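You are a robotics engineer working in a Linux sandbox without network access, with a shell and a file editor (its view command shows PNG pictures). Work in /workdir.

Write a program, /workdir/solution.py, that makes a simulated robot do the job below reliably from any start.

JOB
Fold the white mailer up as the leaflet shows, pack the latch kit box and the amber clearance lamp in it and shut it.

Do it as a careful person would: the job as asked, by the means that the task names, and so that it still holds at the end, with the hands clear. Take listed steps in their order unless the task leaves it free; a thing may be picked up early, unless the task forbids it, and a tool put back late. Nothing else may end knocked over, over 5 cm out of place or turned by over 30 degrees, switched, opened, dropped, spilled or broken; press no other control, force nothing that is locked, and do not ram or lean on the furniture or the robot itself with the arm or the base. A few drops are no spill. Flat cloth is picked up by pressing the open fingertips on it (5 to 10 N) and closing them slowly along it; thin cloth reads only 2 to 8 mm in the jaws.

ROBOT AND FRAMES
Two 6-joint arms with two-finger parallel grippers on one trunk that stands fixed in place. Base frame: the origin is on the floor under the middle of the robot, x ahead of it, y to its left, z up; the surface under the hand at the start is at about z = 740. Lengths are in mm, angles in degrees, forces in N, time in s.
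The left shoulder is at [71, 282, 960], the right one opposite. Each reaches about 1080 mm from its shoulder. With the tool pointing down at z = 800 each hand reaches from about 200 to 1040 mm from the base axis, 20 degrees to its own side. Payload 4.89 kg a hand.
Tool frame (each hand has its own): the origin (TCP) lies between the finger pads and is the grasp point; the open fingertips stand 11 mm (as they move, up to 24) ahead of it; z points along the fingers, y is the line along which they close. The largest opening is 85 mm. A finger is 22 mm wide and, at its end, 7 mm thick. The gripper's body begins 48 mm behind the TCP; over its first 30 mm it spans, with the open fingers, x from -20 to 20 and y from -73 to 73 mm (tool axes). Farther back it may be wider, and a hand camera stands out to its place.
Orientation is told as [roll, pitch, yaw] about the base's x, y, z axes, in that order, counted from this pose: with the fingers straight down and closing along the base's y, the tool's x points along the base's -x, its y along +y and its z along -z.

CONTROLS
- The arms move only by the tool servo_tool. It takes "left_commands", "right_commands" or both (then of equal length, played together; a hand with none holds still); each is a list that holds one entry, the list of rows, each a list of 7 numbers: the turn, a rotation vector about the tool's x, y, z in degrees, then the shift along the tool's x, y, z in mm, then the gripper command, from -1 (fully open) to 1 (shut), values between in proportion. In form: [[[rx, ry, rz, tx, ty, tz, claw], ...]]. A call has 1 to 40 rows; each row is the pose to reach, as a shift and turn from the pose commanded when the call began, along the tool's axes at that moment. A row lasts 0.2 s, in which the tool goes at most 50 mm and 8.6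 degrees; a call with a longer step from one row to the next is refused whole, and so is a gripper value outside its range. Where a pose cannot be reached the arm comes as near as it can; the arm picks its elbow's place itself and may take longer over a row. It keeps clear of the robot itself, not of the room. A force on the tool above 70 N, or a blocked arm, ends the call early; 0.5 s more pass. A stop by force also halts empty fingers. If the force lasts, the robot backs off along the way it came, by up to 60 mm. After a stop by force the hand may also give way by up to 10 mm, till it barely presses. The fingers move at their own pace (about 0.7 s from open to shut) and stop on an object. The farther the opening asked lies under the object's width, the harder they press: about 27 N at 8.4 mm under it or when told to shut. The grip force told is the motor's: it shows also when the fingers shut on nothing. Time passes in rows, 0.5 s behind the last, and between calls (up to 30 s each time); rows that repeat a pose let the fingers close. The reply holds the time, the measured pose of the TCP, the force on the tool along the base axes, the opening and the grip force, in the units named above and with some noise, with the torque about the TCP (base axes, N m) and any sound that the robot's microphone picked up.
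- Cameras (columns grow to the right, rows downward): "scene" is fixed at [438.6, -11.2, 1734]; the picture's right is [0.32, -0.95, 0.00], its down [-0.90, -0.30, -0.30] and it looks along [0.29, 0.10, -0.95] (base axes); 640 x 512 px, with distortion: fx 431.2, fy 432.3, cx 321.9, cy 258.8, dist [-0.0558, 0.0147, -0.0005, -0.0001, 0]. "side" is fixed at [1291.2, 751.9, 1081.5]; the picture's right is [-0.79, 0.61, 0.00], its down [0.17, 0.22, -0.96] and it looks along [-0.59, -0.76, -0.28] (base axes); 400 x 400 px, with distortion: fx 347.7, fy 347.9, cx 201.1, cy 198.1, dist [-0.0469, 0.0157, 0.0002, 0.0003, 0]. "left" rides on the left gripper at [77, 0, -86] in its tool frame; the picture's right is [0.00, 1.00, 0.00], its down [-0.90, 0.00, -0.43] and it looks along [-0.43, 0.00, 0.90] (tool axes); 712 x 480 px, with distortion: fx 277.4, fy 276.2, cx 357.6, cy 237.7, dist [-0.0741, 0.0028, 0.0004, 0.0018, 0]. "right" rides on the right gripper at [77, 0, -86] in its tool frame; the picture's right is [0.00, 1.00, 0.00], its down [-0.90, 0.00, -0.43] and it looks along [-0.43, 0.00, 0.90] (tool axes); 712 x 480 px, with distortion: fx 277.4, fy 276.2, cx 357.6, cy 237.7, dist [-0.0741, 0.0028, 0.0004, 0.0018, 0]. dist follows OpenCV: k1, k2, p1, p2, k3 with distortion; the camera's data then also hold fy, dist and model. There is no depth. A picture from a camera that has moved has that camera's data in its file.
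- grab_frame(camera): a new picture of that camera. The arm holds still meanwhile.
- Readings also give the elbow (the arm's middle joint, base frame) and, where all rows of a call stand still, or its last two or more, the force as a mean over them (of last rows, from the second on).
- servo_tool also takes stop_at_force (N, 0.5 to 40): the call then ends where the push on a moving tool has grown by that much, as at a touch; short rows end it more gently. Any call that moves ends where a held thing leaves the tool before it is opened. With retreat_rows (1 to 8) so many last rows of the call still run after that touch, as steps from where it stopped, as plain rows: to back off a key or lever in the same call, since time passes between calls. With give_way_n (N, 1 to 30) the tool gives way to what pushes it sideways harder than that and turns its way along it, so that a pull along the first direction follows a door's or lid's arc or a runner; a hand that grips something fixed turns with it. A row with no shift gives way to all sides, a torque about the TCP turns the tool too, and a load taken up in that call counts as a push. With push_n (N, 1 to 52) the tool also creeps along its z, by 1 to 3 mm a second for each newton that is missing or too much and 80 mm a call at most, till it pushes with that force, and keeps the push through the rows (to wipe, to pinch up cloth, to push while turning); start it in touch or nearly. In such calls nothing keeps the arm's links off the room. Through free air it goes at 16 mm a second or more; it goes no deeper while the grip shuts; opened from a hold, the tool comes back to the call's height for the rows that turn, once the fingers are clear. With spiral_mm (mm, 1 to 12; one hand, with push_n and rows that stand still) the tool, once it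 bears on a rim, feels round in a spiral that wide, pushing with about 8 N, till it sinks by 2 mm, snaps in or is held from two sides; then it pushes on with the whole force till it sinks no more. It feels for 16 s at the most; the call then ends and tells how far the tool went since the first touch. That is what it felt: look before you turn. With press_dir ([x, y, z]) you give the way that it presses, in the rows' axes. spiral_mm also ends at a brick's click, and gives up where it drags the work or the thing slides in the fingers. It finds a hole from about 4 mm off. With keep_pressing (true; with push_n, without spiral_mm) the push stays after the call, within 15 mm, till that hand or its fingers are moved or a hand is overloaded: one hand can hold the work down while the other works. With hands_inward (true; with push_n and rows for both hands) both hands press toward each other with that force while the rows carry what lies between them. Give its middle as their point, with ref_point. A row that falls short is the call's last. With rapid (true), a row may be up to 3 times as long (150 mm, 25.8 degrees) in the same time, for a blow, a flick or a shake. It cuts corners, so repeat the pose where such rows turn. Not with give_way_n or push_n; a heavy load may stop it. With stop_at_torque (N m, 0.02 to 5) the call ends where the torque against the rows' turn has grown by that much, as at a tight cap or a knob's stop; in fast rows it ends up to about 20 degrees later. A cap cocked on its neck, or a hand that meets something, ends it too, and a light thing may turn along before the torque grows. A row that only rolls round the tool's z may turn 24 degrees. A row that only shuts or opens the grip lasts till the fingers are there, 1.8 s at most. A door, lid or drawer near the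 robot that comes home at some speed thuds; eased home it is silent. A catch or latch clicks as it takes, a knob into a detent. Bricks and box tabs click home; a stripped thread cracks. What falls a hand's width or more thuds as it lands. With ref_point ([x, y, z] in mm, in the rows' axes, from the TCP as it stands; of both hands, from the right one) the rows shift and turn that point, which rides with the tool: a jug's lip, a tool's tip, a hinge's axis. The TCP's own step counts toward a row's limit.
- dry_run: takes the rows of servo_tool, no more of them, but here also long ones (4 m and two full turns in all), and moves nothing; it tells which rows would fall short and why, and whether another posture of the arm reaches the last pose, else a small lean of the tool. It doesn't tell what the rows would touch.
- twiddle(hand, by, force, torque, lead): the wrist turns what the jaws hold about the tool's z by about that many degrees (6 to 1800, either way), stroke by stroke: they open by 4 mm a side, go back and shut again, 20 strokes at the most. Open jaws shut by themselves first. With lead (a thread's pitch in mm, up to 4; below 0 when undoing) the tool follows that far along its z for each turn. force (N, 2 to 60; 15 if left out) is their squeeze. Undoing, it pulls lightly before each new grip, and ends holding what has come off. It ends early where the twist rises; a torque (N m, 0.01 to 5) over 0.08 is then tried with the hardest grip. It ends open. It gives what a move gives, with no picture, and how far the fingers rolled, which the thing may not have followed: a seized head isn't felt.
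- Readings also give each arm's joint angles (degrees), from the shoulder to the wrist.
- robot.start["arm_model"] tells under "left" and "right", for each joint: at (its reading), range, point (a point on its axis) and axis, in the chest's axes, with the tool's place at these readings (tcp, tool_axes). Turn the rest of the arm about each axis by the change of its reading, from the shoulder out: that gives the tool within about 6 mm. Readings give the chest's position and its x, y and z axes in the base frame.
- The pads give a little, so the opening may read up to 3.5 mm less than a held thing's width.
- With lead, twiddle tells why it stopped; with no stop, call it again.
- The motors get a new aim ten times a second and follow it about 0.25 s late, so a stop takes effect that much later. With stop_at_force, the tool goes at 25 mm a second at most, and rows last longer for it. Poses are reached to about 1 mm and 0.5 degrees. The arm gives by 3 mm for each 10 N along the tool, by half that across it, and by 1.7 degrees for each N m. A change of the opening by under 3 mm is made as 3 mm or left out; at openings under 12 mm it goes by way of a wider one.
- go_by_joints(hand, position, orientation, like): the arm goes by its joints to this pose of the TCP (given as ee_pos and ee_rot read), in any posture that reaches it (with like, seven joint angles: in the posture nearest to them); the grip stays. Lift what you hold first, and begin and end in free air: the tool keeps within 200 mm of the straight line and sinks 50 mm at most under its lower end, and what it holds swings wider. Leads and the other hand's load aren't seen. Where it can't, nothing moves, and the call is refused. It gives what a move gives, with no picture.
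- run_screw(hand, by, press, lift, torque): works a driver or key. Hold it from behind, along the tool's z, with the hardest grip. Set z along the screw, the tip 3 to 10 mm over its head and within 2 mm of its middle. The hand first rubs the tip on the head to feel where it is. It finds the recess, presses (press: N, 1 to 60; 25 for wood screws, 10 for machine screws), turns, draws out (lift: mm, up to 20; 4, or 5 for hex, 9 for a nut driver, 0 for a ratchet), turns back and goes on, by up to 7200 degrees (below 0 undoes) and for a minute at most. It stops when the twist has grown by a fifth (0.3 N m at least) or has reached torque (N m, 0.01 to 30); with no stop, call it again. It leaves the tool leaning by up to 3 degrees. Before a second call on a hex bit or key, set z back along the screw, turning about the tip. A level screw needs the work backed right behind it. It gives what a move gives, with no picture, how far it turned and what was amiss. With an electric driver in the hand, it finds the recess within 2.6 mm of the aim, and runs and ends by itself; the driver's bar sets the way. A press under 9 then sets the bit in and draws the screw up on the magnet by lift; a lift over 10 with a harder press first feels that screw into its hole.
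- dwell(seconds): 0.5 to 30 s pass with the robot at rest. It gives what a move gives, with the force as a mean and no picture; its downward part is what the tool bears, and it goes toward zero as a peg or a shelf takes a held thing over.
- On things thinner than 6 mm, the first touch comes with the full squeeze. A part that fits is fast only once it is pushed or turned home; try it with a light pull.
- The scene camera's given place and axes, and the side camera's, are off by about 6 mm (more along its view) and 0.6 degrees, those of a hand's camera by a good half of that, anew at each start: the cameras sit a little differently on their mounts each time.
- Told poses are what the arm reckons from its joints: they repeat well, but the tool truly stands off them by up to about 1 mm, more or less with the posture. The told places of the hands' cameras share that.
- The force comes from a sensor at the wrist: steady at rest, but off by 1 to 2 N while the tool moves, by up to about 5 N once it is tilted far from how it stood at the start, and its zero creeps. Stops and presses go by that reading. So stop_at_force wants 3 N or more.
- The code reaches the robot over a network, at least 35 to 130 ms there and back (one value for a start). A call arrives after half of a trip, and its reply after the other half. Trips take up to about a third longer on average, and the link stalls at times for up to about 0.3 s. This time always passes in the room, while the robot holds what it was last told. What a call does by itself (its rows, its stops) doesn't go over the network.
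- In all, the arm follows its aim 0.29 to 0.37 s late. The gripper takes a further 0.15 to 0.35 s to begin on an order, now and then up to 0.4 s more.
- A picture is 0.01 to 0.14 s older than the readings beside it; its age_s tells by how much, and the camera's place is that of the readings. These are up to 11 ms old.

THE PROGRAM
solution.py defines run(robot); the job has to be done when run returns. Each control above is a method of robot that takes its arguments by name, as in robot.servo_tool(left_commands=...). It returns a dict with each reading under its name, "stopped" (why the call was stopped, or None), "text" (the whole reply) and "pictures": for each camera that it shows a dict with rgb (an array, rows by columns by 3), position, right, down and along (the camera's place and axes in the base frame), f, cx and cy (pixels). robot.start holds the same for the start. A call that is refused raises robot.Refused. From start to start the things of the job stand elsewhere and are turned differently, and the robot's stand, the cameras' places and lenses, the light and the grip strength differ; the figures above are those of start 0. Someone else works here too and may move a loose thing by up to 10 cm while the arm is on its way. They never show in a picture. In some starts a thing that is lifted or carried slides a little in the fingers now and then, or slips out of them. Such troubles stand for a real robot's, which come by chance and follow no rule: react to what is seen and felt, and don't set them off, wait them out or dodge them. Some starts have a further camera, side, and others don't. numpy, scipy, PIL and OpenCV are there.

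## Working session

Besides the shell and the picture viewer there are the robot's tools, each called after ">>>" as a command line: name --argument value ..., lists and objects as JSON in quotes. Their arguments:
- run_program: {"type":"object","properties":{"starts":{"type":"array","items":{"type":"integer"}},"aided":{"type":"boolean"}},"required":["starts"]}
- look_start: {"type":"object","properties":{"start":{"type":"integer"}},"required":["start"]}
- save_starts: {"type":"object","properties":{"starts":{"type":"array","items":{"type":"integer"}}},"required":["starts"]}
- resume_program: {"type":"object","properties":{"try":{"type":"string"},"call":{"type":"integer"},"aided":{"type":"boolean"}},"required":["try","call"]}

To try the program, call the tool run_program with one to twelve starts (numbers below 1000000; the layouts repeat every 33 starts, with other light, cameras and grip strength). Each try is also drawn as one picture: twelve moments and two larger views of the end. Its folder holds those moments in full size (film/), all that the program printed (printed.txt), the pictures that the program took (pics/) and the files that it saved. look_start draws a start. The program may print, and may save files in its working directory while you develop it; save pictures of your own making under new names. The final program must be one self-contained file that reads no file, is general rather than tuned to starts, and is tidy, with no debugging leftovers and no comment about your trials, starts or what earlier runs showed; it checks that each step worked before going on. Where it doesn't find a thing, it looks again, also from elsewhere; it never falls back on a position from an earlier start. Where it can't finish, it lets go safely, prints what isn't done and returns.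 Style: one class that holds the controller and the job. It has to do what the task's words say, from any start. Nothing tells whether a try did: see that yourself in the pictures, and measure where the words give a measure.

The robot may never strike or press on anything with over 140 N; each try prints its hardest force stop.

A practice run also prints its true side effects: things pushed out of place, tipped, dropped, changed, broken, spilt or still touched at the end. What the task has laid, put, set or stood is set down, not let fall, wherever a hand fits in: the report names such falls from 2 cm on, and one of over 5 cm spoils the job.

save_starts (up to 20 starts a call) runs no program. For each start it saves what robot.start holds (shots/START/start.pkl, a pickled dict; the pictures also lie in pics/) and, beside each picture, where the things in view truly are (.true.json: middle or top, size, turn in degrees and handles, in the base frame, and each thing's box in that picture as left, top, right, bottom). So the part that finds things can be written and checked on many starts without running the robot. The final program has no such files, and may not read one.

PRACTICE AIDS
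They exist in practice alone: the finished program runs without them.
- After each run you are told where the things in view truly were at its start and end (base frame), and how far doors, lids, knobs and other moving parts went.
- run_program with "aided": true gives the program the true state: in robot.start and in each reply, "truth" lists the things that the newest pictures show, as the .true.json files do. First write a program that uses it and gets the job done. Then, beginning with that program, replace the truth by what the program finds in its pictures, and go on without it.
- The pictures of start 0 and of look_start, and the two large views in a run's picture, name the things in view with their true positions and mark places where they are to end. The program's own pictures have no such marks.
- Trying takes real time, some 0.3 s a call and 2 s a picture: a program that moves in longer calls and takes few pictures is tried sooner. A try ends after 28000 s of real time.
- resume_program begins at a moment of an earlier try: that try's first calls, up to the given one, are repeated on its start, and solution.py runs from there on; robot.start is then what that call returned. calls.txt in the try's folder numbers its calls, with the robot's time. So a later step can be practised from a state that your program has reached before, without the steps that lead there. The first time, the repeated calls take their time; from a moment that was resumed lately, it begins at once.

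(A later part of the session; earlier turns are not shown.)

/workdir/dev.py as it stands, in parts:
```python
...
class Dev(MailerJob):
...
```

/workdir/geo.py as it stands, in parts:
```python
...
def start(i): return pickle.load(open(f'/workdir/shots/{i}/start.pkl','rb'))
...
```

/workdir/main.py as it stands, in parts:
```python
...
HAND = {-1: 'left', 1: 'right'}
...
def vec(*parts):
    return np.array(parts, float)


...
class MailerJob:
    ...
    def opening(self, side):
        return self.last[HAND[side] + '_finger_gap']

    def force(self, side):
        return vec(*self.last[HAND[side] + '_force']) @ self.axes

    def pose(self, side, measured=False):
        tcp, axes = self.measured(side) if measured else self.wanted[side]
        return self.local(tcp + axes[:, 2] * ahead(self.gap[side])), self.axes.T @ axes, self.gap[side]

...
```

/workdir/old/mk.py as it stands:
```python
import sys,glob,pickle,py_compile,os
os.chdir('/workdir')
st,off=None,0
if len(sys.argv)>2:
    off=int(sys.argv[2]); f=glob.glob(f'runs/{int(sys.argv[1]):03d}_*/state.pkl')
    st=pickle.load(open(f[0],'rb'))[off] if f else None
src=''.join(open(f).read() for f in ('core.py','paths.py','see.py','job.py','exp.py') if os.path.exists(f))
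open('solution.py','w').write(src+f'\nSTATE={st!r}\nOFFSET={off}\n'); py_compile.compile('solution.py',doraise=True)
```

```bash
cd /workdir && cat dev.py && cat x_edge.py && cat st.py && cat lk.sh
```

```text
import pickle, time, traceback
np.set_printoptions(precision=1, suppress=True, linewidth=200)
SHORT = lambda n: ''.join(w[0] for w in n.split()[:-1]).upper() + n.split()[-1]


class Dev(MailerJob):
    def __init__(self, robot):
        super().__init__(robot)
        self.states, self.T, self.log, self.npic = {}, {}, [], [0]
        if STATE: self.__dict__.update(pickle.loads(STATE))

    def plan(self):
        steps = super().plan(); names = [s[0] for s in steps]
        a = names.index(FIRST) if FIRST else 0
        return steps[a:names.index(LAST) + 1 if LAST else None]

    def run(self):
        super().run()
        pickle.dump(self.log, open('log.pkl', 'wb'))

    def attempt(self, step, *a):
        self.tries = getattr(self, 'tries', 0) + 1
        if self.tries > TRIES: return False
        ok = super().attempt(step, *a)
        if not ok: print('  FAILED', step.__name__, a)
        return ok

    def leave(self):
        if LAST and self.ended: return
        super().leave()

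    def _step(self, what):
        self.tries = 0; self.ended = what == 'END'
        n = self.robot._n - 1 + OFFSET
        keep = ('origin', 'yaw', 'wanted', 'sent', 'gap', 'folds', 'mounts', 'holding', 'carrying', 'goal', 'locked', 'calibrated', 'fetched', 'troubled', 'clicks')
        self.states[what] = self.states[n] = n, what, pickle.dumps({k: self.__dict__[k] for k in keep if k in self.__dict__})
        pickle.dump(self.states, open('state.pkl', 'wb')); pickle.dump(self.log, open('log.pkl', 'wb'))
        print(f'== {what} #{n} t={self.last.get("clock", 0):.0f}')

    def look(self, camera):
        grab = self.robot.grab_frame
        r = grab(camera=camera)
        self.T.update({t['name'].replace('white mailer ', '').replace('lid wing', 'wing'): t for t in r.get('truth', [])})
        class R: grab_frame = staticmethod(lambda camera: r)
        robot, self.robot = self.robot, R
        try: view = super().look(camera)
        finally: self.robot = robot
        view['index'] = self.npic[0]; self.npic[0] += 1
        return view

    def true_frame(self):
        T = self.T
        A, B = ([(0, 0)], [T['white mailer']['centre'][:2]]) if 'white mailer' in T else ([], [])
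        flat = lambda n: n in T and abs(T[n]['now']) < 2
        piv = {'front wall': (0, -53.9), 'back wall': (0, 53.9), 'left outer wall': (-93.4, 0), 'right outer wall': (93.4, 0)}
        for sd, k in (('left', -1), ('right', 1)):
            if flat(sd + ' outer wall'): piv[sd + ' wall top'] = (k * 156.3, 0); piv[sd + ' inner wall'] = (k * 163.2, 0)
            if flat('front wall'): piv[sd + ' front ear'] = (k * 89.8, -86.2)
            if flat('back wall'):
                piv[sd + ' back ear'] = (k * 89.8, 86.3); piv['lid'] = (0, 116.9)
        for n, p in piv.items():
            if n in T: A.append(p); B.append(T[n]['pivot'][:2])
        if len(A) < 2: return None
        A, B = np.array(A) @ [1, 1j], np.array(B) @ [1, 1j]
        r = np.sum((B - B.mean()) * np.conj(A - A.mean())); r /= abs(r); c = B.mean() - r * A.mean()
        return vec(c.real, c.imag, np.degrees(np.angle(r)))

    def fit(self, views, *a, **k):
        entry = dict(kind='fit', total=self.npic, views=[(v['index'], v['camera']) for v in views], origin=self.origin.copy(), yaw=self.yaw, folds=dict(self.folds),
                     mounts={c: m.copy() for c, m in self.mounts.items()}, a=a, k=k, truth=self.true_frame(), angles={n: t['now'] for n, t in self.T.items() if 'now' in t})
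        self.log.append(entry)
        return super().fit(views, *a, **k)

    def _fitted(self, folds, hits, misses, doubt, total):
        t = self.true_frame()
        err = '' if t is None else f'ERR {(self.origin - vec(*t[:2], 0))[:2] @ self.axes[:2, :2]} {(self.yaw - t[2] + 180) % 360 - 180:.1f}'
        if t is not None and not VERBOSE and np.linalg.norm(self.origin[:2] - t[:2]) < 1.5 and np.abs(total[:3]).max() < 2 and misses < 0.1 * hits: return
        print(f'   fit {self.origin[:2]} {self.yaw:.1f} moved {total[:3]} n {hits}/{misses} sd {doubt.max():.2f}', err)
        if np.abs(total[-18:]).max() > 0.1: print('   mounts', *[np.round(m, 2).tolist() for m in self.mounts.values()], self.origin[2])

    def locate(self, *a, **k):
        self.T = {}
        return super().locate(*a, **k)

    def survey(self):
        self.T = {}
        return super().survey()

    def check(self, name, expected, *a, **k):
        ok = super().check(name, expected, *a, **k)
        if not ok and LENIENT:
            print('   CHECK WOULD FAIL', name); self.folds[name] = self.T.get(name, {}).get('now', expected); return True
        return ok

    def _scanned(self, name, angles, scores, lead):
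        self.log.append(dict(kind='scan', name=name, scores=scores))
        print(f'   scan {name}: {angles[scores.argmax()]:.1f} lead {lead:.0f} true', self.T.get(name, {}).get('now'), self.angles())

    def angles(self):
        return ' '.join(f"{SHORT(n)}={t['now']:.1f}/{self.folds.get(n, 0):.0f}" for n, t in sorted(self.T.items()) if 'now' in t and (abs(t['now'] - self.folds.get(n, 0)) > 2.5))

    def _log(self, tag, look=0):
        extra = ''
        if look and LOOK:
            self.T = {}
            for cam in ('scene', 'side', 'left', 'right'):
                try: self.look(cam)
                except self.robot.Refused: pass
            extra = self.angles()
        print('  ', tag, *[f"{HAND[s][0]} {self.pose(s, True)[0]} F{self.force(s)} g{self.opening(s):.1f}" for s in HAND if np.linalg.norm(self.pose(s)[0] - mirror(s, READY[0])[0]) > 20], extra)

    def _note(self, *a):
        if not VERBOSE and a[0] in ('search', 'blob'): return
        print('  ', *[round(float(x), 1) if isinstance(x, (float, np.floating)) else x for x in a])

    def _seen(self, thing, seen):
        t = self.T.get(thing)
        print('   seen', thing, seen and (seen[0][:2], round(np.degrees(np.arctan2(seen[1][1], seen[1][0])) % 180, 1)),
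              'true', t and (self.local(vec(*t['centre'])), round((t['yaw'] - self.yaw) % 180, 1), t.get('tilt')))

    def _reply(self):
        stop = self.last['stopped']
        if stop and 'as was asked' not in stop: print('   !!', stop)
        for l in self.last['text'].split('\n'):
            if 'heard' in l or 'reach' in l: print('   **', l)

    def _trouble(self):
        print('   at', ' < '.join(f'{f.name}:{f.lineno}' for f in traceback.extract_tb(__import__('sys').exc_info()[2])[::-1]))
        self._log('trouble', 1)

    def _probe(self, side, pose, tag):
        if VERBOSE:
            self.work(side, pose, hold=1); self._log(f'probe {tag:.0f}', 1)

    def _now(self, *a, **k): pass


def run(robot):
    global CAMS
    CAMS = list(robot.start['pictures']) if not OFFSET else ['side']
    import sys, io
    real = sys.stdout; sys.stdout = open('dev.txt', 'w', buffering=1)
    try: Dev(robot).run()
    finally:
        sys.stdout = real
        L = open('dev.txt').read().splitlines()
        print('\n'.join(l[:110] for l in L if l.startswith(('Trouble', '  FAILED', 'Not done', 'The mailer')))[:500])


def run(robot):
    import sys
    sys.stdout, real = open('dev.txt', 'w', buffering=1), sys.stdout
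    j = Dev(robot)
    j.gap = {-1: 0., 1: 0.}
    def frame():
        j.T = {}
        for c in ('scene', 'right'): j.look(c)
        t = j.true_frame(); j.origin, j.yaw = vec(t[0], t[1], 740), t[2]
    frame()
    for tilt, h in ((0, -1.5), (0, -0.5), (0, 0.3), (0, 0.9), (0, 1.5), (4, -0.5), (-4, -0.5)):
        axes = aim(lean(tilt, 90), X)
        s = sag(axes)
        j.move(1, (vec(-23, -132, 12), axes), hold=2)
        frame()
        j.move(1, (vec(-23, -129, 12), axes), (vec(-23, -129, 3 + s),), (vec(-23, -129, h + s),), step=4, hold=2)
        print('== tilt', tilt, 'h', h)
        j.shift(1, 3 * Y, hold=2)
        for k in range(14):
            j.shift(1, 1.2 * Y, hold=1)
            p, F = j.pose(1, True)[0], j.force(1)
            print(f'{p[1]:.1f},{p[2] - s:.1f} ({F[1]:.1f},{F[2]:.1f}) L{j.pose(-1, True)[0][1]:.1f}', end=' | ')
            if F[1] < -13 or p[2] - s > 2.5: break
        print()
        j.move(1, (vec(-23, -132, 4),), hold=1)
    sys.stdout = real
import glob,re,numpy as np,collections
rows=collections.defaultdict(list)
num=lambda s:[float(x) for x in re.findall(r'-?\d+\.?\d*',s)]
for f in sorted(glob.glob('runs/0[4-9]*/dev.txt')):
    L=open(f).read().splitlines(); step=None
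    for i,l in enumerate(L):
        if l.startswith('=='): step=l[3:].split(' #')[0]
        if 'does not find the edge' in l: rows[step].append((f[5:-8],'NOEDGE'))
        if re.match(r'   edge -?\d',l):
            e=num(l); hand='l' if step in('raise the back wall','bend the left wall') else 'r'
            m=re.search(r'(?:edge| ) '+hand+r' \[(.*?)\] F\[(.*?)\]',L[i+1].replace('edge l','edge  l').replace('edge r','edge  r').replace(' r [','  r ['))
            p,F=num(m[1]),num(m[2])
            m=re.search(r' '+hand+r' \[(.*?)\] F\[(.*?)\]',L[i+2]) if L[i+2].startswith('   arc') else None
            Fa=num(m[2]) if m else None
            ok=Fa is not None and np.linalg.norm(Fa)>2.5
            rows[step].append((f[5:-8],ok,e,p[2],round(np.hypot(*F[:2]),1),F[2],Fa and round(float(np.linalg.norm(Fa)),1)))
for s,r in rows.items():
    good=[x for x in r if x[1] is True or x[1] is np.True_]
    print(s,len(r),'good',len(good))
    A=np.array([(x[2][0],x[2][1],x[3]-x[2][1],x[4],x[5],x[6]) for x in good if len(x[2])>2 and x[2][2]<3])
    if len(A): print('  edge,bench,lift,Flat,Fz,Farc',*[np.percentile(A,q,0).round(1) for q in (0,10,50,90,100)],sep='\n     ')
    for x in r:
        if not any(x is g for g in good): print('   BAD',x)
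cat $1/dev.txt | sed -E 's/ r \[[^g]*g73.6//; s/ l \[-9[0-9. -]*\] F[^g]*g5[0-9.]*//; s/[LR][FB]ear=[0-9./]+ ?//g' | grep -v "   fit"
```

```bash
cd /workdir && python3 st.py; ls runs | tail -40; sed -n 145,175p runs/079_*start5227/calls.txt | cut -c1-260; cat runs/083*/dev.txt
```

```text
raise the back wall 43 good 39
  edge,bench,lift,Flat,Fz,Farc
     [-5.4 -0.7 -0.2  5.6 -1.   4.6]
     [-4.  -0.5 -0.   6.4 -0.5  5. ]
     [-3.  -0.1  0.2  7.8  0.2  6.4]
     [-1.7  0.2  0.5 10.3  2.1  7.7]
     [-1.2  1.   0.9 10.7  3.   8.9]
   BAD ('048_start22', np.False_, [-3.6, 0.1], 0.5, np.float64(9.0), 0.0, 0.8)
   BAD ('048_start22', np.False_, [4.5, 0.0], -0.1, np.float64(9.6), 1.6, 1.1)
   BAD ('048_start22', np.False_, [3.9, -0.1], 0.0, np.float64(11.8), 0.8, 0.8)
   BAD ('048_start22', np.False_, [4.3, -0.3], 0.0, np.float64(9.6), 2.9, 0.8)
bend the front wall 44 good 39
  edge,bench,lift,Flat,Fz,Farc
     [-5.4 -0.7 -0.1  8.7 -1.3  8. ]
     [-4.5 -0.3 -0.1  9.2 -0.5  8.8]
     [-3.6  0.   0.1 10.6  1.2 10.1]
     [-2.2  0.4  0.5 12.2  2.8 11.5]
     [-1.6  0.9  0.7 13.   4.2 12.7]
   BAD ('048_start16', False, [-4.2, -0.0], 0.2, np.float64(10.3), -0.6, None)
   BAD ('061_start9', np.False_, [-2.8, 0.2, 0.0], 0.3, np.float64(9.1), 1.2, 0.7)
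   BAD ('069_start1231', 'NOEDGE')
   BAD ('074_start2162', np.False_, [-4.2, 0.0, 0.0], 0.1, np.float64(8.2), 0.9, 0.8)
   BAD ('080_start5227', False, [-5.2, -0.0, 0.0], 1.0, np.float64(10.9), 0.3, None)
bend the left wall 37 good 37
  edge,bench,lift,Flat,Fz,Farc
     [-2.9 -0.8 -0.3  7.7 -1.   4.9]
     [-2.9 -0.6  0.1  8.4 -0.4  5.7]
     [-2.  -0.1  0.5  9.4  0.1  6.4]
     [-1.3  0.2  1.2 10.2  0.7  7.2]
     [-1.   0.6  1.6 10.7  1.   7.4]
bend the right wall 39 good 29
  edge,bench,lift,Flat,Fz,Farc
     [-3.  -0.7 -0.1  7.8 -0.6  2.5]
     [-2.6 -0.2  0.   7.9 -0.4  2.6]
     [-1.5  0.1  0.8  8.9  0.2  3.1]
     [-1.1  0.3  1.1 10.1  0.9  3.9]
     [-1.   1.   1.3 11.7  1.   4.9]
   BAD ('048_start20', np.False_, [3.6, 0.2], 0.3, np.float64(8.7), 1.1, 1.6)
   BAD ('048_start30', np.False_, [4.4, -0.0], 0.8, np.float64(10.3), 0.8, 0.9)
   BAD ('061_start12', np.False_, [-1.4, -0.1, 0.0], -0.1, np.float64(8.4), 0.2, 2.3)
   BAD ('061_start15', np.False_, [-2.0, -0.0, 0.0], 0.8, np.float64(8.7), 0.0, 2.4)
   BAD ('066_start13', np.False_, [-2.4, -0.2, 0.0], 0.0, np.float64(7.8), 0.3, 2.5)
   BAD ('069_start1023', np.False_, [-1.9, -0.3, 0.0], -0.3, np.float64(7.4), -0.8, 1.8)
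   BAD ('069_start1058', np.False_, [-2.1, -0.4, 0.0], 0.0, np.float64(8.8), 0.4, 2.4)
   BAD ('069_start1127', np.False_, [-1.6, -0.2, 0.0], 0.1, np.float64(6.9), 0.1, 2.4)
   BAD ('069_start1231', np.False_, [-1.3, -0.6, 0.0], -0.3, np.float64(7.7), 1.2, 2.3)
   BAD ('069_start1269', np.False_, [-2.1, -0.0, 0.0], 0.9, np.float64(8.2), -0.5, 1.6)
078_start3444
078_start3494
078_start3514
078_start3531
078_start3567
078_start3606
078_start3644
078_start3682
079_start4951
079_start4985
079_start5020
079_start5054
079_start5089
079_start5123
079_start5158
079_start5192
079_start5227
079_start5262
079_start5297
079_start5331
080_start5089
080_start5227
081_start5227
082_start5227
083_start5227
084_start5227
085_start5227
086_start5089
087_start5089
088_start5089
089_start5089
090_start5089
091_start5089
092_start5089
093_start5089
094_start5089
095_start5089
096_start5089
097_start5089
098_start5089
145 261.6 s servo_tool
146 261.8 s grab_frame
147 261.9 s grab_frame
148 262.1 s grab_frame
149 266.4 s servo_tool
150 268.3 s servo_tool
151 270.1 s servo_tool
152 271.4 s servo_tool
153 272.9 s servo_tool
154 274.3 s servo_tool
155 275.6 s servo_tool
156 276.6 s servo_tool
157 277.9 s servo_tool
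158 279.8 s servo_tool
159 281.2 s servo_tool
160 282.5 s servo_tool
161 283.8 s servo_tool
162 285.2 s servo_tool
163 286.5 s servo_tool
164 288.0 s servo_tool
165 289.6 s servo_tool
166 291.1 s servo_tool
167 293.7 s servo_tool
168 293.8 s dry_run
169 297.1 s servo_tool
170 304.5 s servo_tool
171 304.6 s dry_run
172 307.8 s servo_tool
173 312.4 s servo_tool
174 313.7 s servo_tool
175 313.9 s grab_frame
== tilt 0 h -1.5
-125.1,-0.0 (-2.8,4.3) L-15.7 | -124.5,-0.0 (-3.1,4.3) L-15.7 | -123.0,-0.0 (-3.0,4.2) L-15.7 | -122.8,-0.0 (-4.3,4.4) L-15.6 | -122.5,-0.0 (-7.4,5.5) L-15.6 | -122.3,-0.0 (-9.5,5.6) L-15.5 | -121.7,0.1 (-11.6,5.7) L-15.1 | -121.4,0.1 (-12.8,6.4) L-14.8 | -120.4,0.3 (-14.0,6.5) L-14.4 | 
== tilt 0 h -0.5
-124.3,-0.0 (-1.9,1.4) L-15.8 | -123.9,-0.1 (-2.5,1.2) L-15.7 | -123.0,0.1 (-3.4,1.7) L-15.6 | -122.9,0.1 (-5.0,2.2) L-15.6 | -122.6,0.1 (-7.1,2.1) L-15.7 | -122.0,-0.3 (-10.1,2.9) L-15.7 | -121.6,-0.3 (-12.5,3.3) L-15.5 | -121.6,-0.1 (-14.5,4.1) L-15.4 | 
== tilt 0 h 0.3
-124.2,0.5 (-1.1,0.2) L-15.7 | -123.2,0.5 (-0.8,0.5) L-15.6 | -122.7,0.2 (-2.9,-0.4) L-15.6 | -122.4,0.4 (-4.4,-0.5) L-15.6 | -122.1,0.3 (-7.9,-0.1) L-15.6 | -121.8,0.3 (-10.3,0.2) L-15.4 | -121.7,0.4 (-10.6,0.1) L-15.4 | -121.2,0.1 (-13.7,-0.5) L-15.2 | 
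== tilt 0 h 0.9
-124.1,1.1 (-0.6,0.1) L-15.8 | -123.3,0.5 (-0.3,-0.3) L-15.8 | -123.0,0.8 (-2.7,-0.3) L-15.7 | -122.7,0.7 (-4.6,-0.6) L-15.7 | -122.3,0.7 (-7.1,0.5) L-15.7 | -121.8,0.8 (-9.8,0.3) L-15.7 | -121.7,0.7 (-10.3,0.1) L-15.6 | -121.4,0.3 (-13.4,0.8) L-15.5 | 
== tilt 0 h 1.5
-124.4,1.5 (-0.7,0.2) L-15.6 | -123.7,2.0 (-0.6,-0.1) L-15.6 | -122.6,1.3 (-2.9,-0.9) L-15.6 | -122.4,1.4 (-4.6,-0.9) L-15.6 | -122.1,1.4 (-6.6,-0.7) L-15.6 | -121.7,1.3 (-10.5,-0.2) L-15.6 | -121.6,1.1 (-11.7,-0.1) L-15.5 | -121.2,1.0 (-14.0,0.0) L-15.4 | 
== tilt 4 h -0.5
-124.7,-0.3 (-1.8,1.7) L-15.9 | -123.4,-0.3 (-2.9,1.8) L-15.9 | -123.2,-0.3 (-6.2,2.4) L-15.9 | -123.2,-0.3 (-6.4,2.3) L-15.9 | -123.1,-0.3 (-9.9,3.3) L-15.9 | -122.6,-0.2 (-12.5,3.6) L-15.8 | -122.5,-0.2 (-15.5,4.2) L-15.8 | 
== tilt -4 h -0.5
-124.8,-0.3 (-1.8,1.4) L-15.9 | -123.3,-0.2 (-1.6,1.8) L-15.9 | -123.1,-0.2 (-3.1,2.2) L-15.9 | -122.8,-0.4 (-5.2,2.0) L-15.9 | -122.5,-0.4 (-8.4,3.0) L-15.9 | -122.1,-0.4 (-11.2,3.4) L-15.8 | -121.7,-0.6 (-14.4,3.8) L-15.8 | 
```

```bash
cd /workdir && cat x_see.py; cat runs/080_start5227/dev.txt | sed -n '/bend the front/,$p' | head -30; cat runs/081*/dev.txt runs/082*/dev.txt runs/084*/dev.txt runs/085*/dev.txt; cat runs/079_start5227/printed.txt
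```

```text
def run(robot):
    import sys
    j = Dev(robot)
    for c in ('scene', 'side', 'left', 'right'):
        try: j.look(c)
        except robot.Refused: pass
    t = j.true_frame(); j.origin, j.yaw = vec(t[0], t[1], 740), t[2]
    print(t, ' '.join(f"{SHORT(n)}={t['now']:.1f}" for n, t in sorted(j.T.items()) if 'now' in t))
    j._log('start')
    print(j.pose(-1, True)[1].round(3).tolist(), robot.start['text'][:300])
== bend the front wall #133 t=234
   fit [657.6   2.9] -106.5 moved [-0.  -0.2 -0. ] n 770/4 sd 0.17 ERR [ 0.4 -0.2] -0.2
   held l [-44.6 -15.4  10.1] F[ 3.9 -8.2 32. ] g0.0 
   fit [657.7   3. ] -106.5 moved [-0.1  0.  -0. ] n 675/7 sd 0.18 ERR [ 0.2 -0.2] -0.1
   edge -5.2 -0.0 0.0
   edge l [-45.2 -12.5   9.9] F[ 2.5  0.6 29.5] g0.0 r [ -23.4 -118.7    1. ] F[  1.7 -10.8   0.3] g0.0 
   !! stopped in row 7 (left hand): the force on the tool passed its limit at 70 N (the readings are from after the stop); the commanded pose is now the measured one
Trouble: stopped in row 7 (left hand): the force on the tool passed its limit at 70 N (the readings are from after the stop); the commanded pose is now the measured one
   at play:242 < move:249 < break_crease:752 < break_front_wall:803 < safely:1230
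   trouble l [-45.2 -11.5  10.8] F[-0.9 -2.6  8.5] g0.0 r [ -23.  -115.5   16.3] F[ 0.1 -0.8  0.2] g0.0 
  FAILED break_front_wall ()
   search (1.5882219076156616, np.float64(0.0), array([-5. ,  4.1,  0. ]))
   fit [662.9   6.5] -105.7 moved [ 0.1 -0.   0.8] n 356/0 sd 0.23 
   fit [663.1   6.8] -105.7 moved [-0.3  0.1  0. ] n 784/0 sd 0.17 ERR [-0.   0.2] -0.0
   held l [-44.9 -15.5  10. ] F[ 3.2 -8.  33.2] g0.0 
   fit [663.2   6.8] -105.7 moved [-0.   0.1 -0. ] n 685/2 sd 0.18 ERR [0.1 0.1] 0.1
   edge -3.4 0.1 0.0
   edge l [-45.3 -14.1  10.1] F[ 3.8 -1.1 30.9] g0.0 r [ -22.8 -120.3    0.2] F[ -0.1 -10.   -0.5] g0.0 
   arc l [-45.6 -13.   10.2] F[ 3.2  2.  29.9] g0.0 r [-22.9 -88.   54.2] F[ 3.1 -8.3  5.8] g0.0 
   fit [666.3   6.7] -105.0 moved [-0.8  3.1  0.7] n 442/3 sd 0.22 ERR [ 0.4 -0.3] -0.0
   scan front wall: 27.5 lead 230 true 27.0 
   fit [666.4   6.8] -105.0 moved [-0.1 -0.  -0. ] n 686/3 sd 0.17 ERR [ 0.3 -0.3] -0.0
== raise the front wall #217 t=364
   fit [665.6   7. ] -104.9 moved [-0.  -0.8  0.1] n 777/1 sd 0.14 ERR [ 0.4 -0.3] -0.0
   held l [-185.     0.4    7. ] F[ 5.4 -2.5 26.9] g68.0 
   fit [665.6   7. ] -104.9 moved [-0.1 -0.  -0. ] n 731/1 sd 0.15 ERR [ 0.4 -0.3] -0.0
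   over l [-185.1    1.3    7. ] F[ 4.6 -0.4 25.4] g67.7 r [-50.9 -13.8  31.3] F[ 5.5 -7.2 22.9] g0.0 Fwall=145/27 LFear=-17/0 RFear=-17/1
   fit [668.8   6.6] -104.1 moved [-0.4  3.2  0.8] n 521/0 sd 0.19 ERR [ 0.4 -0.4] -0.1
   scan front wall: 90.0 lead 158 true None LFear=-15/-18 RFear=-15/-18
   fit [668.9   6.6] -104.1 moved [0.  0.1 0. ] n 748/0 sd 0.17 ERR [ 0.4 -0.3] -0.1
Trouble: the finger does not find the edge of the card
Trouble: the finger does not find the edge of the card
Trouble: the finger does not find the edge of the card
Trouble: the finger does not find the edge of the card
Trouble: the finger does not find the edge of the card
Not done: bend the front wall, raise the front wall, fold the right back ear, fold the right front ear, fold the left back ear, fold the left front ear, square the front wall, square the back wall, bend the left wall, raise the left wall, lock the left wall, bend the right wall, raise the right wall, lock the right wall, pack the latch kit box, pack the amber clearance lamp, fold the right wing, fold the left wing, bend the tuck flap, fold the tuck flap, shut the lidcat: 'runs/081*/dev.txt': No such file or directory
cat: 'runs/082*/dev.txt': No such file or directory
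cat: 'runs/084*/dev.txt': No such file or directory
cat: 'runs/085*/dev.txt': No such file or directory
```

```bash
cd /workdir && cat runs/081*/printed.txt runs/082*/printed.txt runs/084*/printed.txt runs/085*/printed.txt | cut -c1-400; ls runs/084* runs/085*; python3 mk.py 080/5227 "bend the front" x=x_see.py
```

```text
[ 658.     1.6 -105.5] front 0.1
   start l [-45.  -16.   10.1] F[ 3.1 -8.1 36.7] g0.0 r [ -23.3 -130.     2.5] F[0.3 0.2 0.4] g0.0 
[[1.0, -0.004, -0.003], [-0.004, -1.0, 0.0], [-0.003, 0.0, -1.0]]
   [-0. -0. -0.] l [-45.  -15.8  10.1] F[ 2.9 -7.9 36.2] g0.0 r [ -23.3 -130.     2.5] F[0.1 0.1 0.8] g0.0 
   [-0.  -0.  -2.5] l [-45.  -15.8  10.1] F[ 2.7 -7.5 36.4] g0.0 r [ -23.5 -129.5    0.3] F[ 0.5 -0.2  0.2] g0.0 
   [-0. -0. -1.] l [-45.1 -15.7  10.1] F[ 2.9 -7.3 36. ] g0.0 r [ -24.  -129.6   -0.2] F[1.9 0.3 2.7] g0.0 
   [-0. -0. -1.] l [-45.1 -15.7  10.1] F[ 3.  -7.  36.1] g0.0 r [ -23.9 -129.5   -0.2] F[-0.5 -1.2  3.7] g0.0 
   [0. 0. 0.] l [-45.1 -15.6  10.1] F[ 2.8 -6.5 36.3] g0.0 r [ -23.4 -129.3   -0.2] F[-0.3 -0.2  2. ] g0.0 
   [0. 5. 0.] l [-45.1 -15.5  10.1] F[ 2.9 -6.4 35.9] g0.0 r [ -23.9 -124.7   -0. ] F[ 0.8 -1.2  1.1] g0.0 
   [0.  1.5 0. ] l [-45.1 -15.5  10.1] F[ 2.9 -6.3 35.9] g0.0 r [ -23.8 -123.    -0.1] F[ 0.4 -1.2  1.3] g0.0 
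   [0.  1.5 0. ] l [-45.  -15.4  10.1] F[ 3.1 -6.3 35.8] g0.0 r [ -23.5 -122.6   -0. ] F[ 0.  -3.   1.9] g0.0 
   [0.  1.5 0. ] l [-45.  -15.4  10.1] F[ 2.7 -5.9 35.9] g0.0 r [ -23.6 -122.5   -0. ] F[ 0.1 -4.2  1.6] g0.0 
   [0.  1.8 0. ] l [-45.3 -15.3  10. ] F[ 2.9 -4.9 35.3] g0.0 r [ -23.8 -121.7   -0. ] F[ 0.7 -8.5  3. ] g0.0 
   [0.  0.8 0. ] l [-45.3 -15.2  10. ] F[ 2.9 -4.6 35.1] g0.0 r [ -23.8 -121.5   -0. ] F[ 0.8 -9.7  3.1] g0.0 
   [0.  0.7 0. ] l [-45.3 -15.   10. ] F[ 2.8 -4.2 35.2] g0.0 r [ -23.7 -121.3   -0. ] F[  1. -10.   3.] g0.0 
   [0.  0.7 0. ] l [-45.3 -14.4  10.3] F[ 2.9 -2.9 35. ] g0.0 r [ -23.4 -121.    -0. ] F[  0.5 -11.1   2.9] g0.0 
True
[ 659.2    1.3 -105.3] front 0.0
[ 658.2    1.4 -105.6] front 0.0
   start l [-45.1 -15.5  10.1] F[ 2.7 -5.3 35.5] g0.0 r [ -24.  -112.5    3. ] F[ 0.2 -3.8  4.8] g0.0 
[[1.0, -0.001, -0.003], [-0.001, -1.0, -0.002], [-0.003, 0.002, -1.0]]
[ 658.     1.6 -105.6] front 0.1
   start l [-45.  -15.8  10.1] F[ 2.9 -6.8 36.1] g0.0 r [ -23.7 -129.8    0.1] F[-0.5 -1.6  4. ] g0.0 
[[1.0, -0.002, -0.003], [-0.002, -1.0, 0.0], [-0.003, 0.0, -1.0]]
[ 658.     1.4 -105.6] front 0.0
   start l [-45.1 -15.5  10.1] F[ 2.7 -6.  35.8] g0.0 r [ -23.9 -121.3    2.3] F[ 0.7 -3.5  4.9] g0.0 
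[[1.0, -0.002, -0.003], [-0.002, -1.0, -0.002], [-0.003, 0.002, -1.0]]
runs/084_start5227:
calls.txt
film
film.png
pics
printed.txt
solution.py

runs/085_start5227:
calls.txt
film
film.png
pics
printed.txt
solution.py
resume 080_start5227 133 bend the front wall
```

>>> resume_program --try "079_start5227" --call 158 --aided true

```text
start 5227: the program ran to its end; ended at 280 s after 4 calls; force stops 0; side effects: ml box is still touched; picture: runs/099_start5227/film.png
truly, at the start (base frame, mm): white mailer middle [732.0, 116.0, 741.0], turned -142.0 degrees; latch kit box middle [948.0, 314.0, 749.0], turned -164.0 degrees; white mailer inside top [734.0, 113.0, 743.0], turned -142.0 degrees; amber clearance lamp middle [497.0, -133.0, 749.0], turned -115.0 degrees; white mailer right inner wall middle [578.0, -3.0, 741.0], turned to 0.0 degrees (shut 90.0, open 0.0); white mailer right wall top middle [606.0, 18.0, 741.0], turned to 0.0 degrees (shut 90.0, open 0.0); white mailer right back ear middle [694.0, -20.0, 741.0], turned to 0.0 degrees (shut 90.0, open 0.0); white mailer right outer wall middle [633.0, 39.0, 741.0], turned to -0.0 degrees (shut 90.0, open 0.0); white mailer right lid wing middle [753.0, -82.0, 741.0], turned to 0.0 degrees (shut 90.0, open 0.0); white mailer right front ear middle [590.0, 113.0, 741.0], turned to -0.0 degrees (shut 90.0, open 0.0); white mailer front wall middle [680.0, 183.0, 741.0], turned to 0.0 degrees (shut 90.0, open 0.0); brown bullet plug middle [656.0, -372.0, 746.0], turned 45.0 degrees; brown bullet plug middle [634.0, -395.0, 746.0], turned 45.0 degrees; green bullet plug middle [617.0, -411.0, 746.0], turned 45.0 degrees; white mailer left front ear middle [770.0, 252.0, 741.0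], turned to -0.0 degrees (shut 90.0, open 0.0); white mailer back wall middle [784.0, 48.0, 741.0], turned to -0.0 degrees (shut 90.0, open 0.0)
truly, at the end (base frame, mm): white mailer middle [658.0, 2.0, 741.0], turned -106.0 degrees; latch kit box middle [948.0, 314.0, 749.0], turned -164.0 degrees; white mailer inside top [662.0, 0.0, 743.0], turned -106.0 degrees; amber clearance lamp middle [411.0, -109.0, 749.0], turned -138.0 degrees; white mailer front wall middle [576.0, 24.0, 742.0], turned to 0.1 degrees (shut 90.0, open 0.0); white mailer left outer wall middle [692.0, 122.0, 742.0], turned to 0.2 degrees (shut 90.0, open 0.0); white mailer left front ear middle [608.0, 134.0, 742.0], turned to 0.1 degrees (shut 90.0, open 0.0); white mailer left back ear middle [749.0, 92.0, 772.0], turned to -23.3 degrees (shut 90.0, open 0.0); white mailer back wall middle [710.0, -13.0, 773.0], turned to 89.7 degrees (shut 90.0, open 0.0); white mailer left wall top middle [701.0, 155.0, 742.0], turned to 0.1 degrees (shut 90.0, open 0.0); white mailer left lid wing middle [745.0, 87.0, 857.0], turned to 0.1 degrees (shut 90.0, open 0.0); white mailer lid middle [717.0, -15.0, 857.0], turned to -6.8 degrees (shut 90.0, open 0.0); white mailer left inner wall middle [710.0, 188.0, 742.0], turned to -0.0 degrees (shut 90.0, open 0.0); white mailer right front ear middle [547.0, -85.0, 742.0], turned to 0.2 degrees (shut 90.0, open 0.0); white mailer right outer wall middle [625.0, -119.0, 742.0], turned to 0.1 degrees (shut 90.0, open 0.0); white mailer right back ear middle [689.0, -123.0, 772.0], turned to -23.3 degrees (shut 90.0, open 0.0)
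truly, parts that move: white mailer right inner wall turns from 90 (shut) to 0 (open) degrees: 0 at the start, 0 to 0 on the way, -0 at the end; white mailer right wall top turns from 90 (shut) to 0 (open) degrees: 0 at the start, 0 to 0 on the way, -0 at the end; white mailer right back ear turns from 90 (shut) to 0 (open) degrees: 0 at the start, -48.6 to 0.2 on the way, -23.3 at the end; white mailer right outer wall turns from 90 (shut) to 0 (open) degrees: -0 at the start, -0 to 2.6 on the way, 0.1 at the end; white mailer right lid wing turns from 90 (shut) to 0 (open) degrees: 0 at the start, 0 to 1.5 on the way, 1.5 at the end; white mailer right front ear turns from 90 (shut) to 0 (open) degrees: -0 at the start, -0 to 0.3 on the way, 0.2 at the end; white mailer front wall turns from 90 (shut) to 0 (open) degrees: 0 at the start, 0 to 9.6 on the way, 0.1 at the end; white mailer left front ear turns from 90 (shut) to 0 (open) degrees: -0 at the start, -0 to 0.1 on the way, 0.1 at the end
[ 658.     1.6 -105.6] Bwall=89.7 Fwall=0.1 LBear=-23.3 LFear=0.1 LIwall=-0.0 LOwall=0.2 LWtop=0.1 Lwing=0.1 lid=-6.8 RBear=-23.3 RFear=0.2 ROwall=0.1
   start l [-45.1 -15.6  10.1] F[ 2.6 -6.8 36.3] g0.0 
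[[0.695, 0.006, 0.719], [-0.002, -1.0, 0.01], [0.719, -0.008, -0.695]] clock: 279.8
left_ee_pos: [659.5, 65.9, 766.8]
left_ee_rot: [-0.7, 46.0, 74.3]
left_force: [-7.3, -0.7, 36.3]
left_mean force: [-7.29, -0.99, 36.2]
left_ft_torque: [0.01, 0.26, -0.13]
left_finger_gap: 0.0
left_grasp_force: 34.4
left_joint angles: [4.6, 46.4, 0.0, 93.7, 129.6, 44.9, 74.8]
left_elbow:
```

```bash
cd /workdir && cat > x_see2.py <<'EOF'


def run(robot):
    j = Dev(robot)
    j.gap = {-1: 0., 1: 0.}
    j.origin, j.yaw = vec(658., 1.6, 740), -105.6
    print(*[f"{HAND[s][0]} {j.pose(s, True)[0]} F{j.force(s)} T{vec(*j.last[HAND[s] + '_ft_torque']) @ j.axes * 100} g{j.opening(s):.1f}" for s in HAND])
    print(robot.start['text'][-400:])
EOF
python3 mk.py x=x_see2.py
```

```text
(no output)
```

>>> resume_program --try "079_start5227" --call 158

```text
start 5227: the program ran to its end; ended at 280 s after 0 calls; force stops 0; side effects: ml box is still touched; picture: runs/100_start5227/film.png
truly, at the start (base frame, mm): white mailer middle [732.0, 116.0, 741.0], turned -142.0 degrees; latch kit box middle [948.0, 314.0, 749.0], turned -164.0 degrees; white mailer inside top [734.0, 113.0, 743.0], turned -142.0 degrees; amber clearance lamp middle [497.0, -133.0, 749.0], turned -115.0 degrees; white mailer right inner wall middle [578.0, -3.0, 741.0], turned to 0.0 degrees (shut 90.0, open 0.0); white mailer right wall top middle [606.0, 18.0, 741.0], turned to 0.0 degrees (shut 90.0, open 0.0); white mailer right back ear middle [694.0, -20.0, 741.0], turned to 0.0 degrees (shut 90.0, open 0.0); white mailer right outer wall middle [633.0, 39.0, 741.0], turned to -0.0 degrees (shut 90.0, open 0.0); white mailer right lid wing middle [753.0, -82.0, 741.0],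 turned to 0.0 degrees (shut 90.0, open 0.0); white mailer right front ear middle [590.0, 113.0, 741.0], turned to -0.0 degrees (shut 90.0, open 0.0); white mailer front wall middle [680.0, 183.0, 741.0], turned to 0.0 degrees (shut 90.0, open 0.0); brown bullet plug middle [656.0, -372.0, 746.0], turned 45.0 degrees; brown bullet plug middle [634.0, -395.0, 746.0], turned 45.0 degrees; green bullet plug middle [617.0, -411.0, 746.0], turned 45.0 degrees; white mailer left front ear middle [770.0, 252.0, 741.0], turned to -0.0 degrees (shut 90.0, open 0.0); white mailer back wall middle [784.0, 48.0, 741.0], turned to -0.0 degrees (shut 90.0, open 0.0)
truly, at the end (base frame, mm): white mailer middle [658.0, 2.0, 741.0], turned -106.0 degrees; latch kit box middle [948.0, 314.0, 749.0], turned -164.0 degrees; white mailer inside top [662.0, 0.0, 743.0], turned -106.0 degrees; amber clearance lamp middle [411.0, -109.0, 749.0], turned -138.0 degrees; white mailer front wall middle [576.0, 24.0, 742.0], turned to 0.1 degrees (shut 90.0, open 0.0); white mailer left outer wall middle [692.0, 122.0, 742.0], turned to 0.2 degrees (shut 90.0, open 0.0); white mailer left front ear middle [608.0, 134.0, 742.0], turned to 0.1 degrees (shut 90.0, open 0.0); white mailer left back ear middle [749.0, 92.0, 772.0], turned to -23.3 degrees (shut 90.0, open 0.0); white mailer back wall middle [710.0, -13.0, 773.0], turned to 89.7 degrees (shut 90.0, open 0.0); white mailer left wall top middle [701.0, 155.0, 742.0], turned to 0.1 degrees (shut 90.0, open 0.0); white mailer left lid wing middle [745.0, 87.0, 857.0], turned to 0.1 degrees (shut 90.0, open 0.0); white mailer lid middle [717.0, -15.0, 857.0], turned to -6.8 degrees (shut 90.0, open 0.0); white mailer left inner wall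 middle [710.0, 188.0, 742.0], turned to -0.0 degrees (shut 90.0, open 0.0); white mailer right front ear middle [547.0, -85.0, 742.0], turned to 0.2 degrees (shut 90.0, open 0.0); white mailer right outer wall middle [625.0, -119.0, 742.0], turned to 0.1 degrees (shut 90.0, open 0.0); white mailer right back ear middle [689.0, -123.0, 772.0], turned to -23.3 degrees (shut 90.0, open 0.0)
truly, parts that move: white mailer right inner wall turns from 90 (shut) to 0 (open) degrees: 0 at the start, 0 to 0 on the way, 0 at the end; white mailer right wall top turns from 90 (shut) to 0 (open) degrees: 0 at the start, 0 to 0 on the way, 0 at the end; white mailer right back ear turns from 90 (shut) to 0 (open) degrees: 0 at the start, -23.3 to 0 on the way, -23.3 at the end; white mailer right outer wall turns from 90 (shut) to 0 (open) degrees: -0 at the start, -0 to 0.1 on the way, 0.1 at the end; white mailer right lid wing turns from 90 (shut) to 0 (open) degrees: 0 at the start, 0 to 0 on the way, 0 at the end; white mailer right front ear turns from 90 (shut) to 0 (open) degrees: -0 at the start, -0 to 0.2 on the way, 0.2 at the end; white mailer front wall turns from 90 (shut) to 0 (open) degrees: 0 at the start, 0 to 0.1 on the way, 0.1 at the end; white mailer left front ear turns from 90 (shut) to 0 (open) degrees: -0 at the start, -0 to 0.1 on the way, 0.1 at the end
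l [-45.  -15.6  10.1] F[ 2.6 -6.8 36.3] T[-25.3  -6.  -13. ] g0.0 r [ -23.6 -124.8    0.6] F[ 0.3 -0.8  1. ] T[11.7  6.4  0. ] g0.0

right_mean force: [-0.56, -0.14, 0.55]
right_ft_torque: [0.03, -0.13, 0.0]
right_finger_gap: 0.0
right_grasp_force: 34.2
right_joint angles: [33.2, 41.9, 0.0, 91.8, 133.7, 89.8, -41.1]
right_elbow: [292.8, -259.0, 1277.0]
right joints allow a turn about the tool's z of: [210.0, -130.0]
chest position: [-0.8, 0.1, 959.8]
chest axes: [[1.0, 0.0, 0.0009], [0.0, 1.0, 0.0001], [-0.0009, -0.0001, 1.0]]
```

>>> resume_program --try "079_start5227" --call 159

```text
start 5227: the program ran to its end; ended at 281 s after 0 calls; force stops 0; side effects: ml box is still touched; picture: runs/101_start5227/film.png
truly, at the start (base frame, mm): white mailer middle [732.0, 116.0, 741.0], turned -142.0 degrees; latch kit box middle [948.0, 314.0, 749.0], turned -164.0 degrees; white mailer inside top [734.0, 113.0, 743.0], turned -142.0 degrees; amber clearance lamp middle [497.0, -133.0, 749.0], turned -115.0 degrees; white mailer right inner wall middle [578.0, -3.0, 741.0], turned to 0.0 degrees (shut 90.0, open 0.0); white mailer right wall top middle [606.0, 18.0, 741.0], turned to 0.0 degrees (shut 90.0, open 0.0); white mailer right back ear middle [694.0, -20.0, 741.0], turned to 0.0 degrees (shut 90.0, open 0.0); white mailer right outer wall middle [633.0, 39.0, 741.0], turned to -0.0 degrees (shut 90.0, open 0.0); white mailer right lid wing middle [753.0, -82.0, 741.0], turned to 0.0 degrees (shut 90.0, open 0.0); white mailer right front ear middle [590.0, 113.0, 741.0], turned to -0.0 degrees (shut 90.0, open 0.0); white mailer front wall middle [680.0, 183.0, 741.0], turned to 0.0 degrees (shut 90.0, open 0.0); brown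 bullet plug middle [656.0, -372.0, 746.0], turned 45.0 degrees; brown bullet plug middle [634.0, -395.0, 746.0], turned 45.0 degrees; green bullet plug middle [617.0, -411.0, 746.0], turned 45.0 degrees; white mailer left front ear middle [770.0, 252.0, 741.0], turned to -0.0 degrees (shut 90.0, open 0.0); white mailer back wall middle [784.0, 48.0, 741.0], turned to -0.0 degrees (shut 90.0, open 0.0)
truly, at the end (base frame, mm): white mailer middle [658.0, 2.0, 741.0], turned -106.0 degrees; latch kit box middle [948.0, 314.0, 749.0], turned -164.0 degrees; white mailer inside top [662.0, 0.0, 743.0], turned -106.0 degrees; amber clearance lamp middle [411.0, -109.0, 749.0], turned -138.0 degrees; white mailer front wall middle [576.0, 24.0, 742.0], turned to 0.1 degrees (shut 90.0, open 0.0); white mailer left outer wall middle [692.0, 122.0, 742.0], turned to 0.2 degrees (shut 90.0, open 0.0); white mailer left front ear middle [608.0, 134.0, 742.0], turned to 0.1 degrees (shut 90.0, open 0.0); white mailer left back ear middle [749.0, 92.0, 772.0], turned to -23.3 degrees (shut 90.0, open 0.0); white mailer back wall middle [710.0, -13.0, 773.0], turned to 89.7 degrees (shut 90.0, open 0.0); white mailer left wall top middle [701.0, 155.0, 742.0], turned to 0.1 degrees (shut 90.0, open 0.0); white mailer left lid wing middle [745.0, 86.0, 857.0], turned to 0.1 degrees (shut 90.0, open 0.0); white mailer lid middle [717.0, -15.0, 857.0], turned to -6.8 degrees (shut 90.0, open 0.0); white mailer left inner wall middle [710.0, 188.0, 742.0], turned to -0.0 degrees (shut 90.0, open 0.0); white mailer right front ear middle [547.0, -85.0, 742.0], turned to 0.2 degrees (shut 90.0, open 0.0); white mailer right outer wall middle [625.0, -119.0, 742.0], turned to 0.1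 degrees (shut 90.0, open 0.0); white mailer right back ear middle [689.0, -123.0, 772.0], turned to -23.3 degrees (shut 90.0, open 0.0)
truly, parts that move: white mailer right inner wall turns from 90 (shut) to 0 (open) degrees: 0 at the start, 0 to 0 on the way, 0 at the end; white mailer right wall top turns from 90 (shut) to 0 (open) degrees: 0 at the start, 0 to 0 on the way, 0 at the end; white mailer right back ear turns from 90 (shut) to 0 (open) degrees: 0 at the start, -23.3 to 0 on the way, -23.3 at the end; white mailer right outer wall turns from 90 (shut) to 0 (open) degrees: -0 at the start, -0 to 0.1 on the way, 0.1 at the end; white mailer right lid wing turns from 90 (shut) to 0 (open) degrees: 0 at the start, 0 to 0 on the way, 0 at the end; white mailer right front ear turns from 90 (shut) to 0 (open) degrees: -0 at the start, -0 to 0.2 on the way, 0.2 at the end; white mailer front wall turns from 90 (shut) to 0 (open) degrees: 0 at the start, 0 to 0.1 on the way, 0.1 at the end; white mailer left front ear turns from 90 (shut) to 0 (open) degrees: -0 at the start, -0 to 0.1 on the way, 0.1 at the end
l [-45.  -15.6  10.1] F[ 2.9 -6.7 36. ] T[-25.  -7. -14.] g0.0 r [ -23.4 -123.1    1. ] F[ 0.3 -0.2 -0.1] T[3. 4. 0.] g0.0

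right_mean force: [-0.35, -0.29, 0.02]
right_ft_torque: [0.03, -0.04, 0.0]
right_finger_gap: 0.0
right_grasp_force: 34.2
right_joint angles: [33.1, 41.9, 0.0, 91.7, 133.6, 89.8, -41.2]
right_elbow: [293.8, -259.0, 1276.0]
right joints allow a turn about the tool's z of: [210.0, -130.0]
chest position: [-0.8, 0.1, 959.8]
chest axes: [[1.0, 0.0, 0.0009], [0.0, 1.0, 0.0001], [-0.0009, -0.0001, 1.0]]
```

>>> resume_program --try "079_start5227" --call 160

```text
start 5227: the program ran to its end; ended at 283 s after 0 calls; force stops 0; side effects: ml box is still touched; ml box front is still touched; picture: runs/102_start5227/film.png
truly, at the start (base frame, mm): white mailer middle [732.0, 116.0, 741.0], turned -142.0 degrees; latch kit box middle [948.0, 314.0, 749.0], turned -164.0 degrees; white mailer inside top [734.0, 113.0, 743.0], turned -142.0 degrees; amber clearance lamp middle [497.0, -133.0, 749.0], turned -115.0 degrees; white mailer right inner wall middle [578.0, -3.0, 741.0], turned to 0.0 degrees (shut 90.0, open 0.0); white mailer right wall top middle [606.0, 18.0, 741.0], turned to 0.0 degrees (shut 90.0, open 0.0); white mailer right back ear middle [694.0, -20.0, 741.0], turned to 0.0 degrees (shut 90.0, open 0.0); white mailer right outer wall middle [633.0, 39.0, 741.0], turned to -0.0 degrees (shut 90.0, open 0.0); white mailer right lid wing middle [753.0, -82.0, 741.0], turned to 0.0 degrees (shut 90.0, open 0.0); white mailer right front ear middle [590.0, 113.0, 741.0], turned to -0.0 degrees (shut 90.0, open 0.0); white mailer front wall middle [680.0, 183.0, 741.0], turned to 0.0 degrees (shut 90.0, open 0.0); brown bullet plug middle [656.0, -372.0, 746.0], turned 45.0 degrees; brown bullet plug middle [634.0, -395.0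, 746.0], turned 45.0 degrees; green bullet plug middle [617.0, -411.0, 746.0], turned 45.0 degrees; white mailer left front ear middle [770.0, 252.0, 741.0], turned to -0.0 degrees (shut 90.0, open 0.0); white mailer back wall middle [784.0, 48.0, 741.0], turned to -0.0 degrees (shut 90.0, open 0.0)
truly, at the end (base frame, mm): white mailer middle [658.0, 1.0, 741.0], turned -106.0 degrees; latch kit box middle [948.0, 314.0, 749.0], turned -164.0 degrees; white mailer inside top [662.0, 0.0, 743.0], turned -106.0 degrees; amber clearance lamp middle [411.0, -109.0, 749.0], turned -138.0 degrees; white mailer front wall middle [576.0, 24.0, 741.0], turned to 0.0 degrees (shut 90.0, open 0.0); white mailer left outer wall middle [692.0, 122.0, 742.0], turned to 0.2 degrees (shut 90.0, open 0.0); white mailer left front ear middle [608.0, 134.0, 742.0], turned to 0.1 degrees (shut 90.0, open 0.0); white mailer left back ear middle [749.0, 92.0, 772.0], turned to -23.3 degrees (shut 90.0, open 0.0); white mailer back wall middle [710.0, -13.0, 773.0], turned to 89.7 degrees (shut 90.0, open 0.0); white mailer left wall top middle [701.0, 155.0, 742.0], turned to 0.1 degrees (shut 90.0, open 0.0); white mailer left lid wing middle [745.0, 86.0, 857.0], turned to 0.1 degrees (shut 90.0, open 0.0); white mailer lid middle [717.0, -15.0, 857.0], turned to -6.8 degrees (shut 90.0, open 0.0); white mailer left inner wall middle [710.0, 188.0, 742.0], turned to -0.0 degrees (shut 90.0, open 0.0); white mailer right front ear middle [547.0, -85.0, 742.0], turned to 0.2 degrees (shut 90.0, open 0.0); white mailer right outer wall middle [625.0, -119.0, 742.0], turned to 0.1 degrees (shut 90.0, open 0.0); white mailer right back ear middle [689.0, -123.0, 772.0], turned to -23.3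 degrees (shut 90.0, open 0.0)
truly, parts that move: white mailer right inner wall turns from 90 (shut) to 0 (open) degrees: 0 at the start, 0 to 0 on the way, 0 at the end; white mailer right wall top turns from 90 (shut) to 0 (open) degrees: 0 at the start, 0 to 0 on the way, 0 at the end; white mailer right back ear turns from 90 (shut) to 0 (open) degrees: 0 at the start, -23.3 to 0 on the way, -23.3 at the end; white mailer right outer wall turns from 90 (shut) to 0 (open) degrees: -0 at the start, -0 to 0.1 on the way, 0.1 at the end; white mailer right lid wing turns from 90 (shut) to 0 (open) degrees: 0 at the start, 0 to 0 on the way, 0 at the end; white mailer right front ear turns from 90 (shut) to 0 (open) degrees: -0 at the start, -0 to 0.2 on the way, 0.2 at the end; white mailer front wall turns from 90 (shut) to 0 (open) degrees: 0 at the start, 0 to 0.1 on the way, 0 at the end; white mailer left front ear turns from 90 (shut) to 0 (open) degrees: -0 at the start, -0 to 0.1 on the way, 0.1 at the end
l [-44.9 -15.6  10.1] F[ 3.  -6.2 36. ] T[-23.9  -3.6 -14. ] g0.0 r [ -23.6 -121.9    1.7] F[ 0.3 -2.   2.5] T[ 5.8  8.9 -1. ] g0.0
.2, 2.5]
right_mean force: [-1.77, 0.32, 2.33]
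right_ft_torque: [0.07, -0.08, -0.01]
right_finger_gap: 0.0
right_grasp_force: 34.2
right_joint angles: [33.0, 41.9, 0.0, 91.5, 133.5, 89.8, -41.3]
right_elbow: [293.8, -260.0, 1276.0]
right joints allow a turn about the tool's z of: [210.0, -130.0]
chest position: [-0.9, 0.1, 959.8]
chest axes: [[1.0, 0.0, 0.001], [0.0, 1.0, 0.0], [-0.001, 0.0, 1.0]]
```

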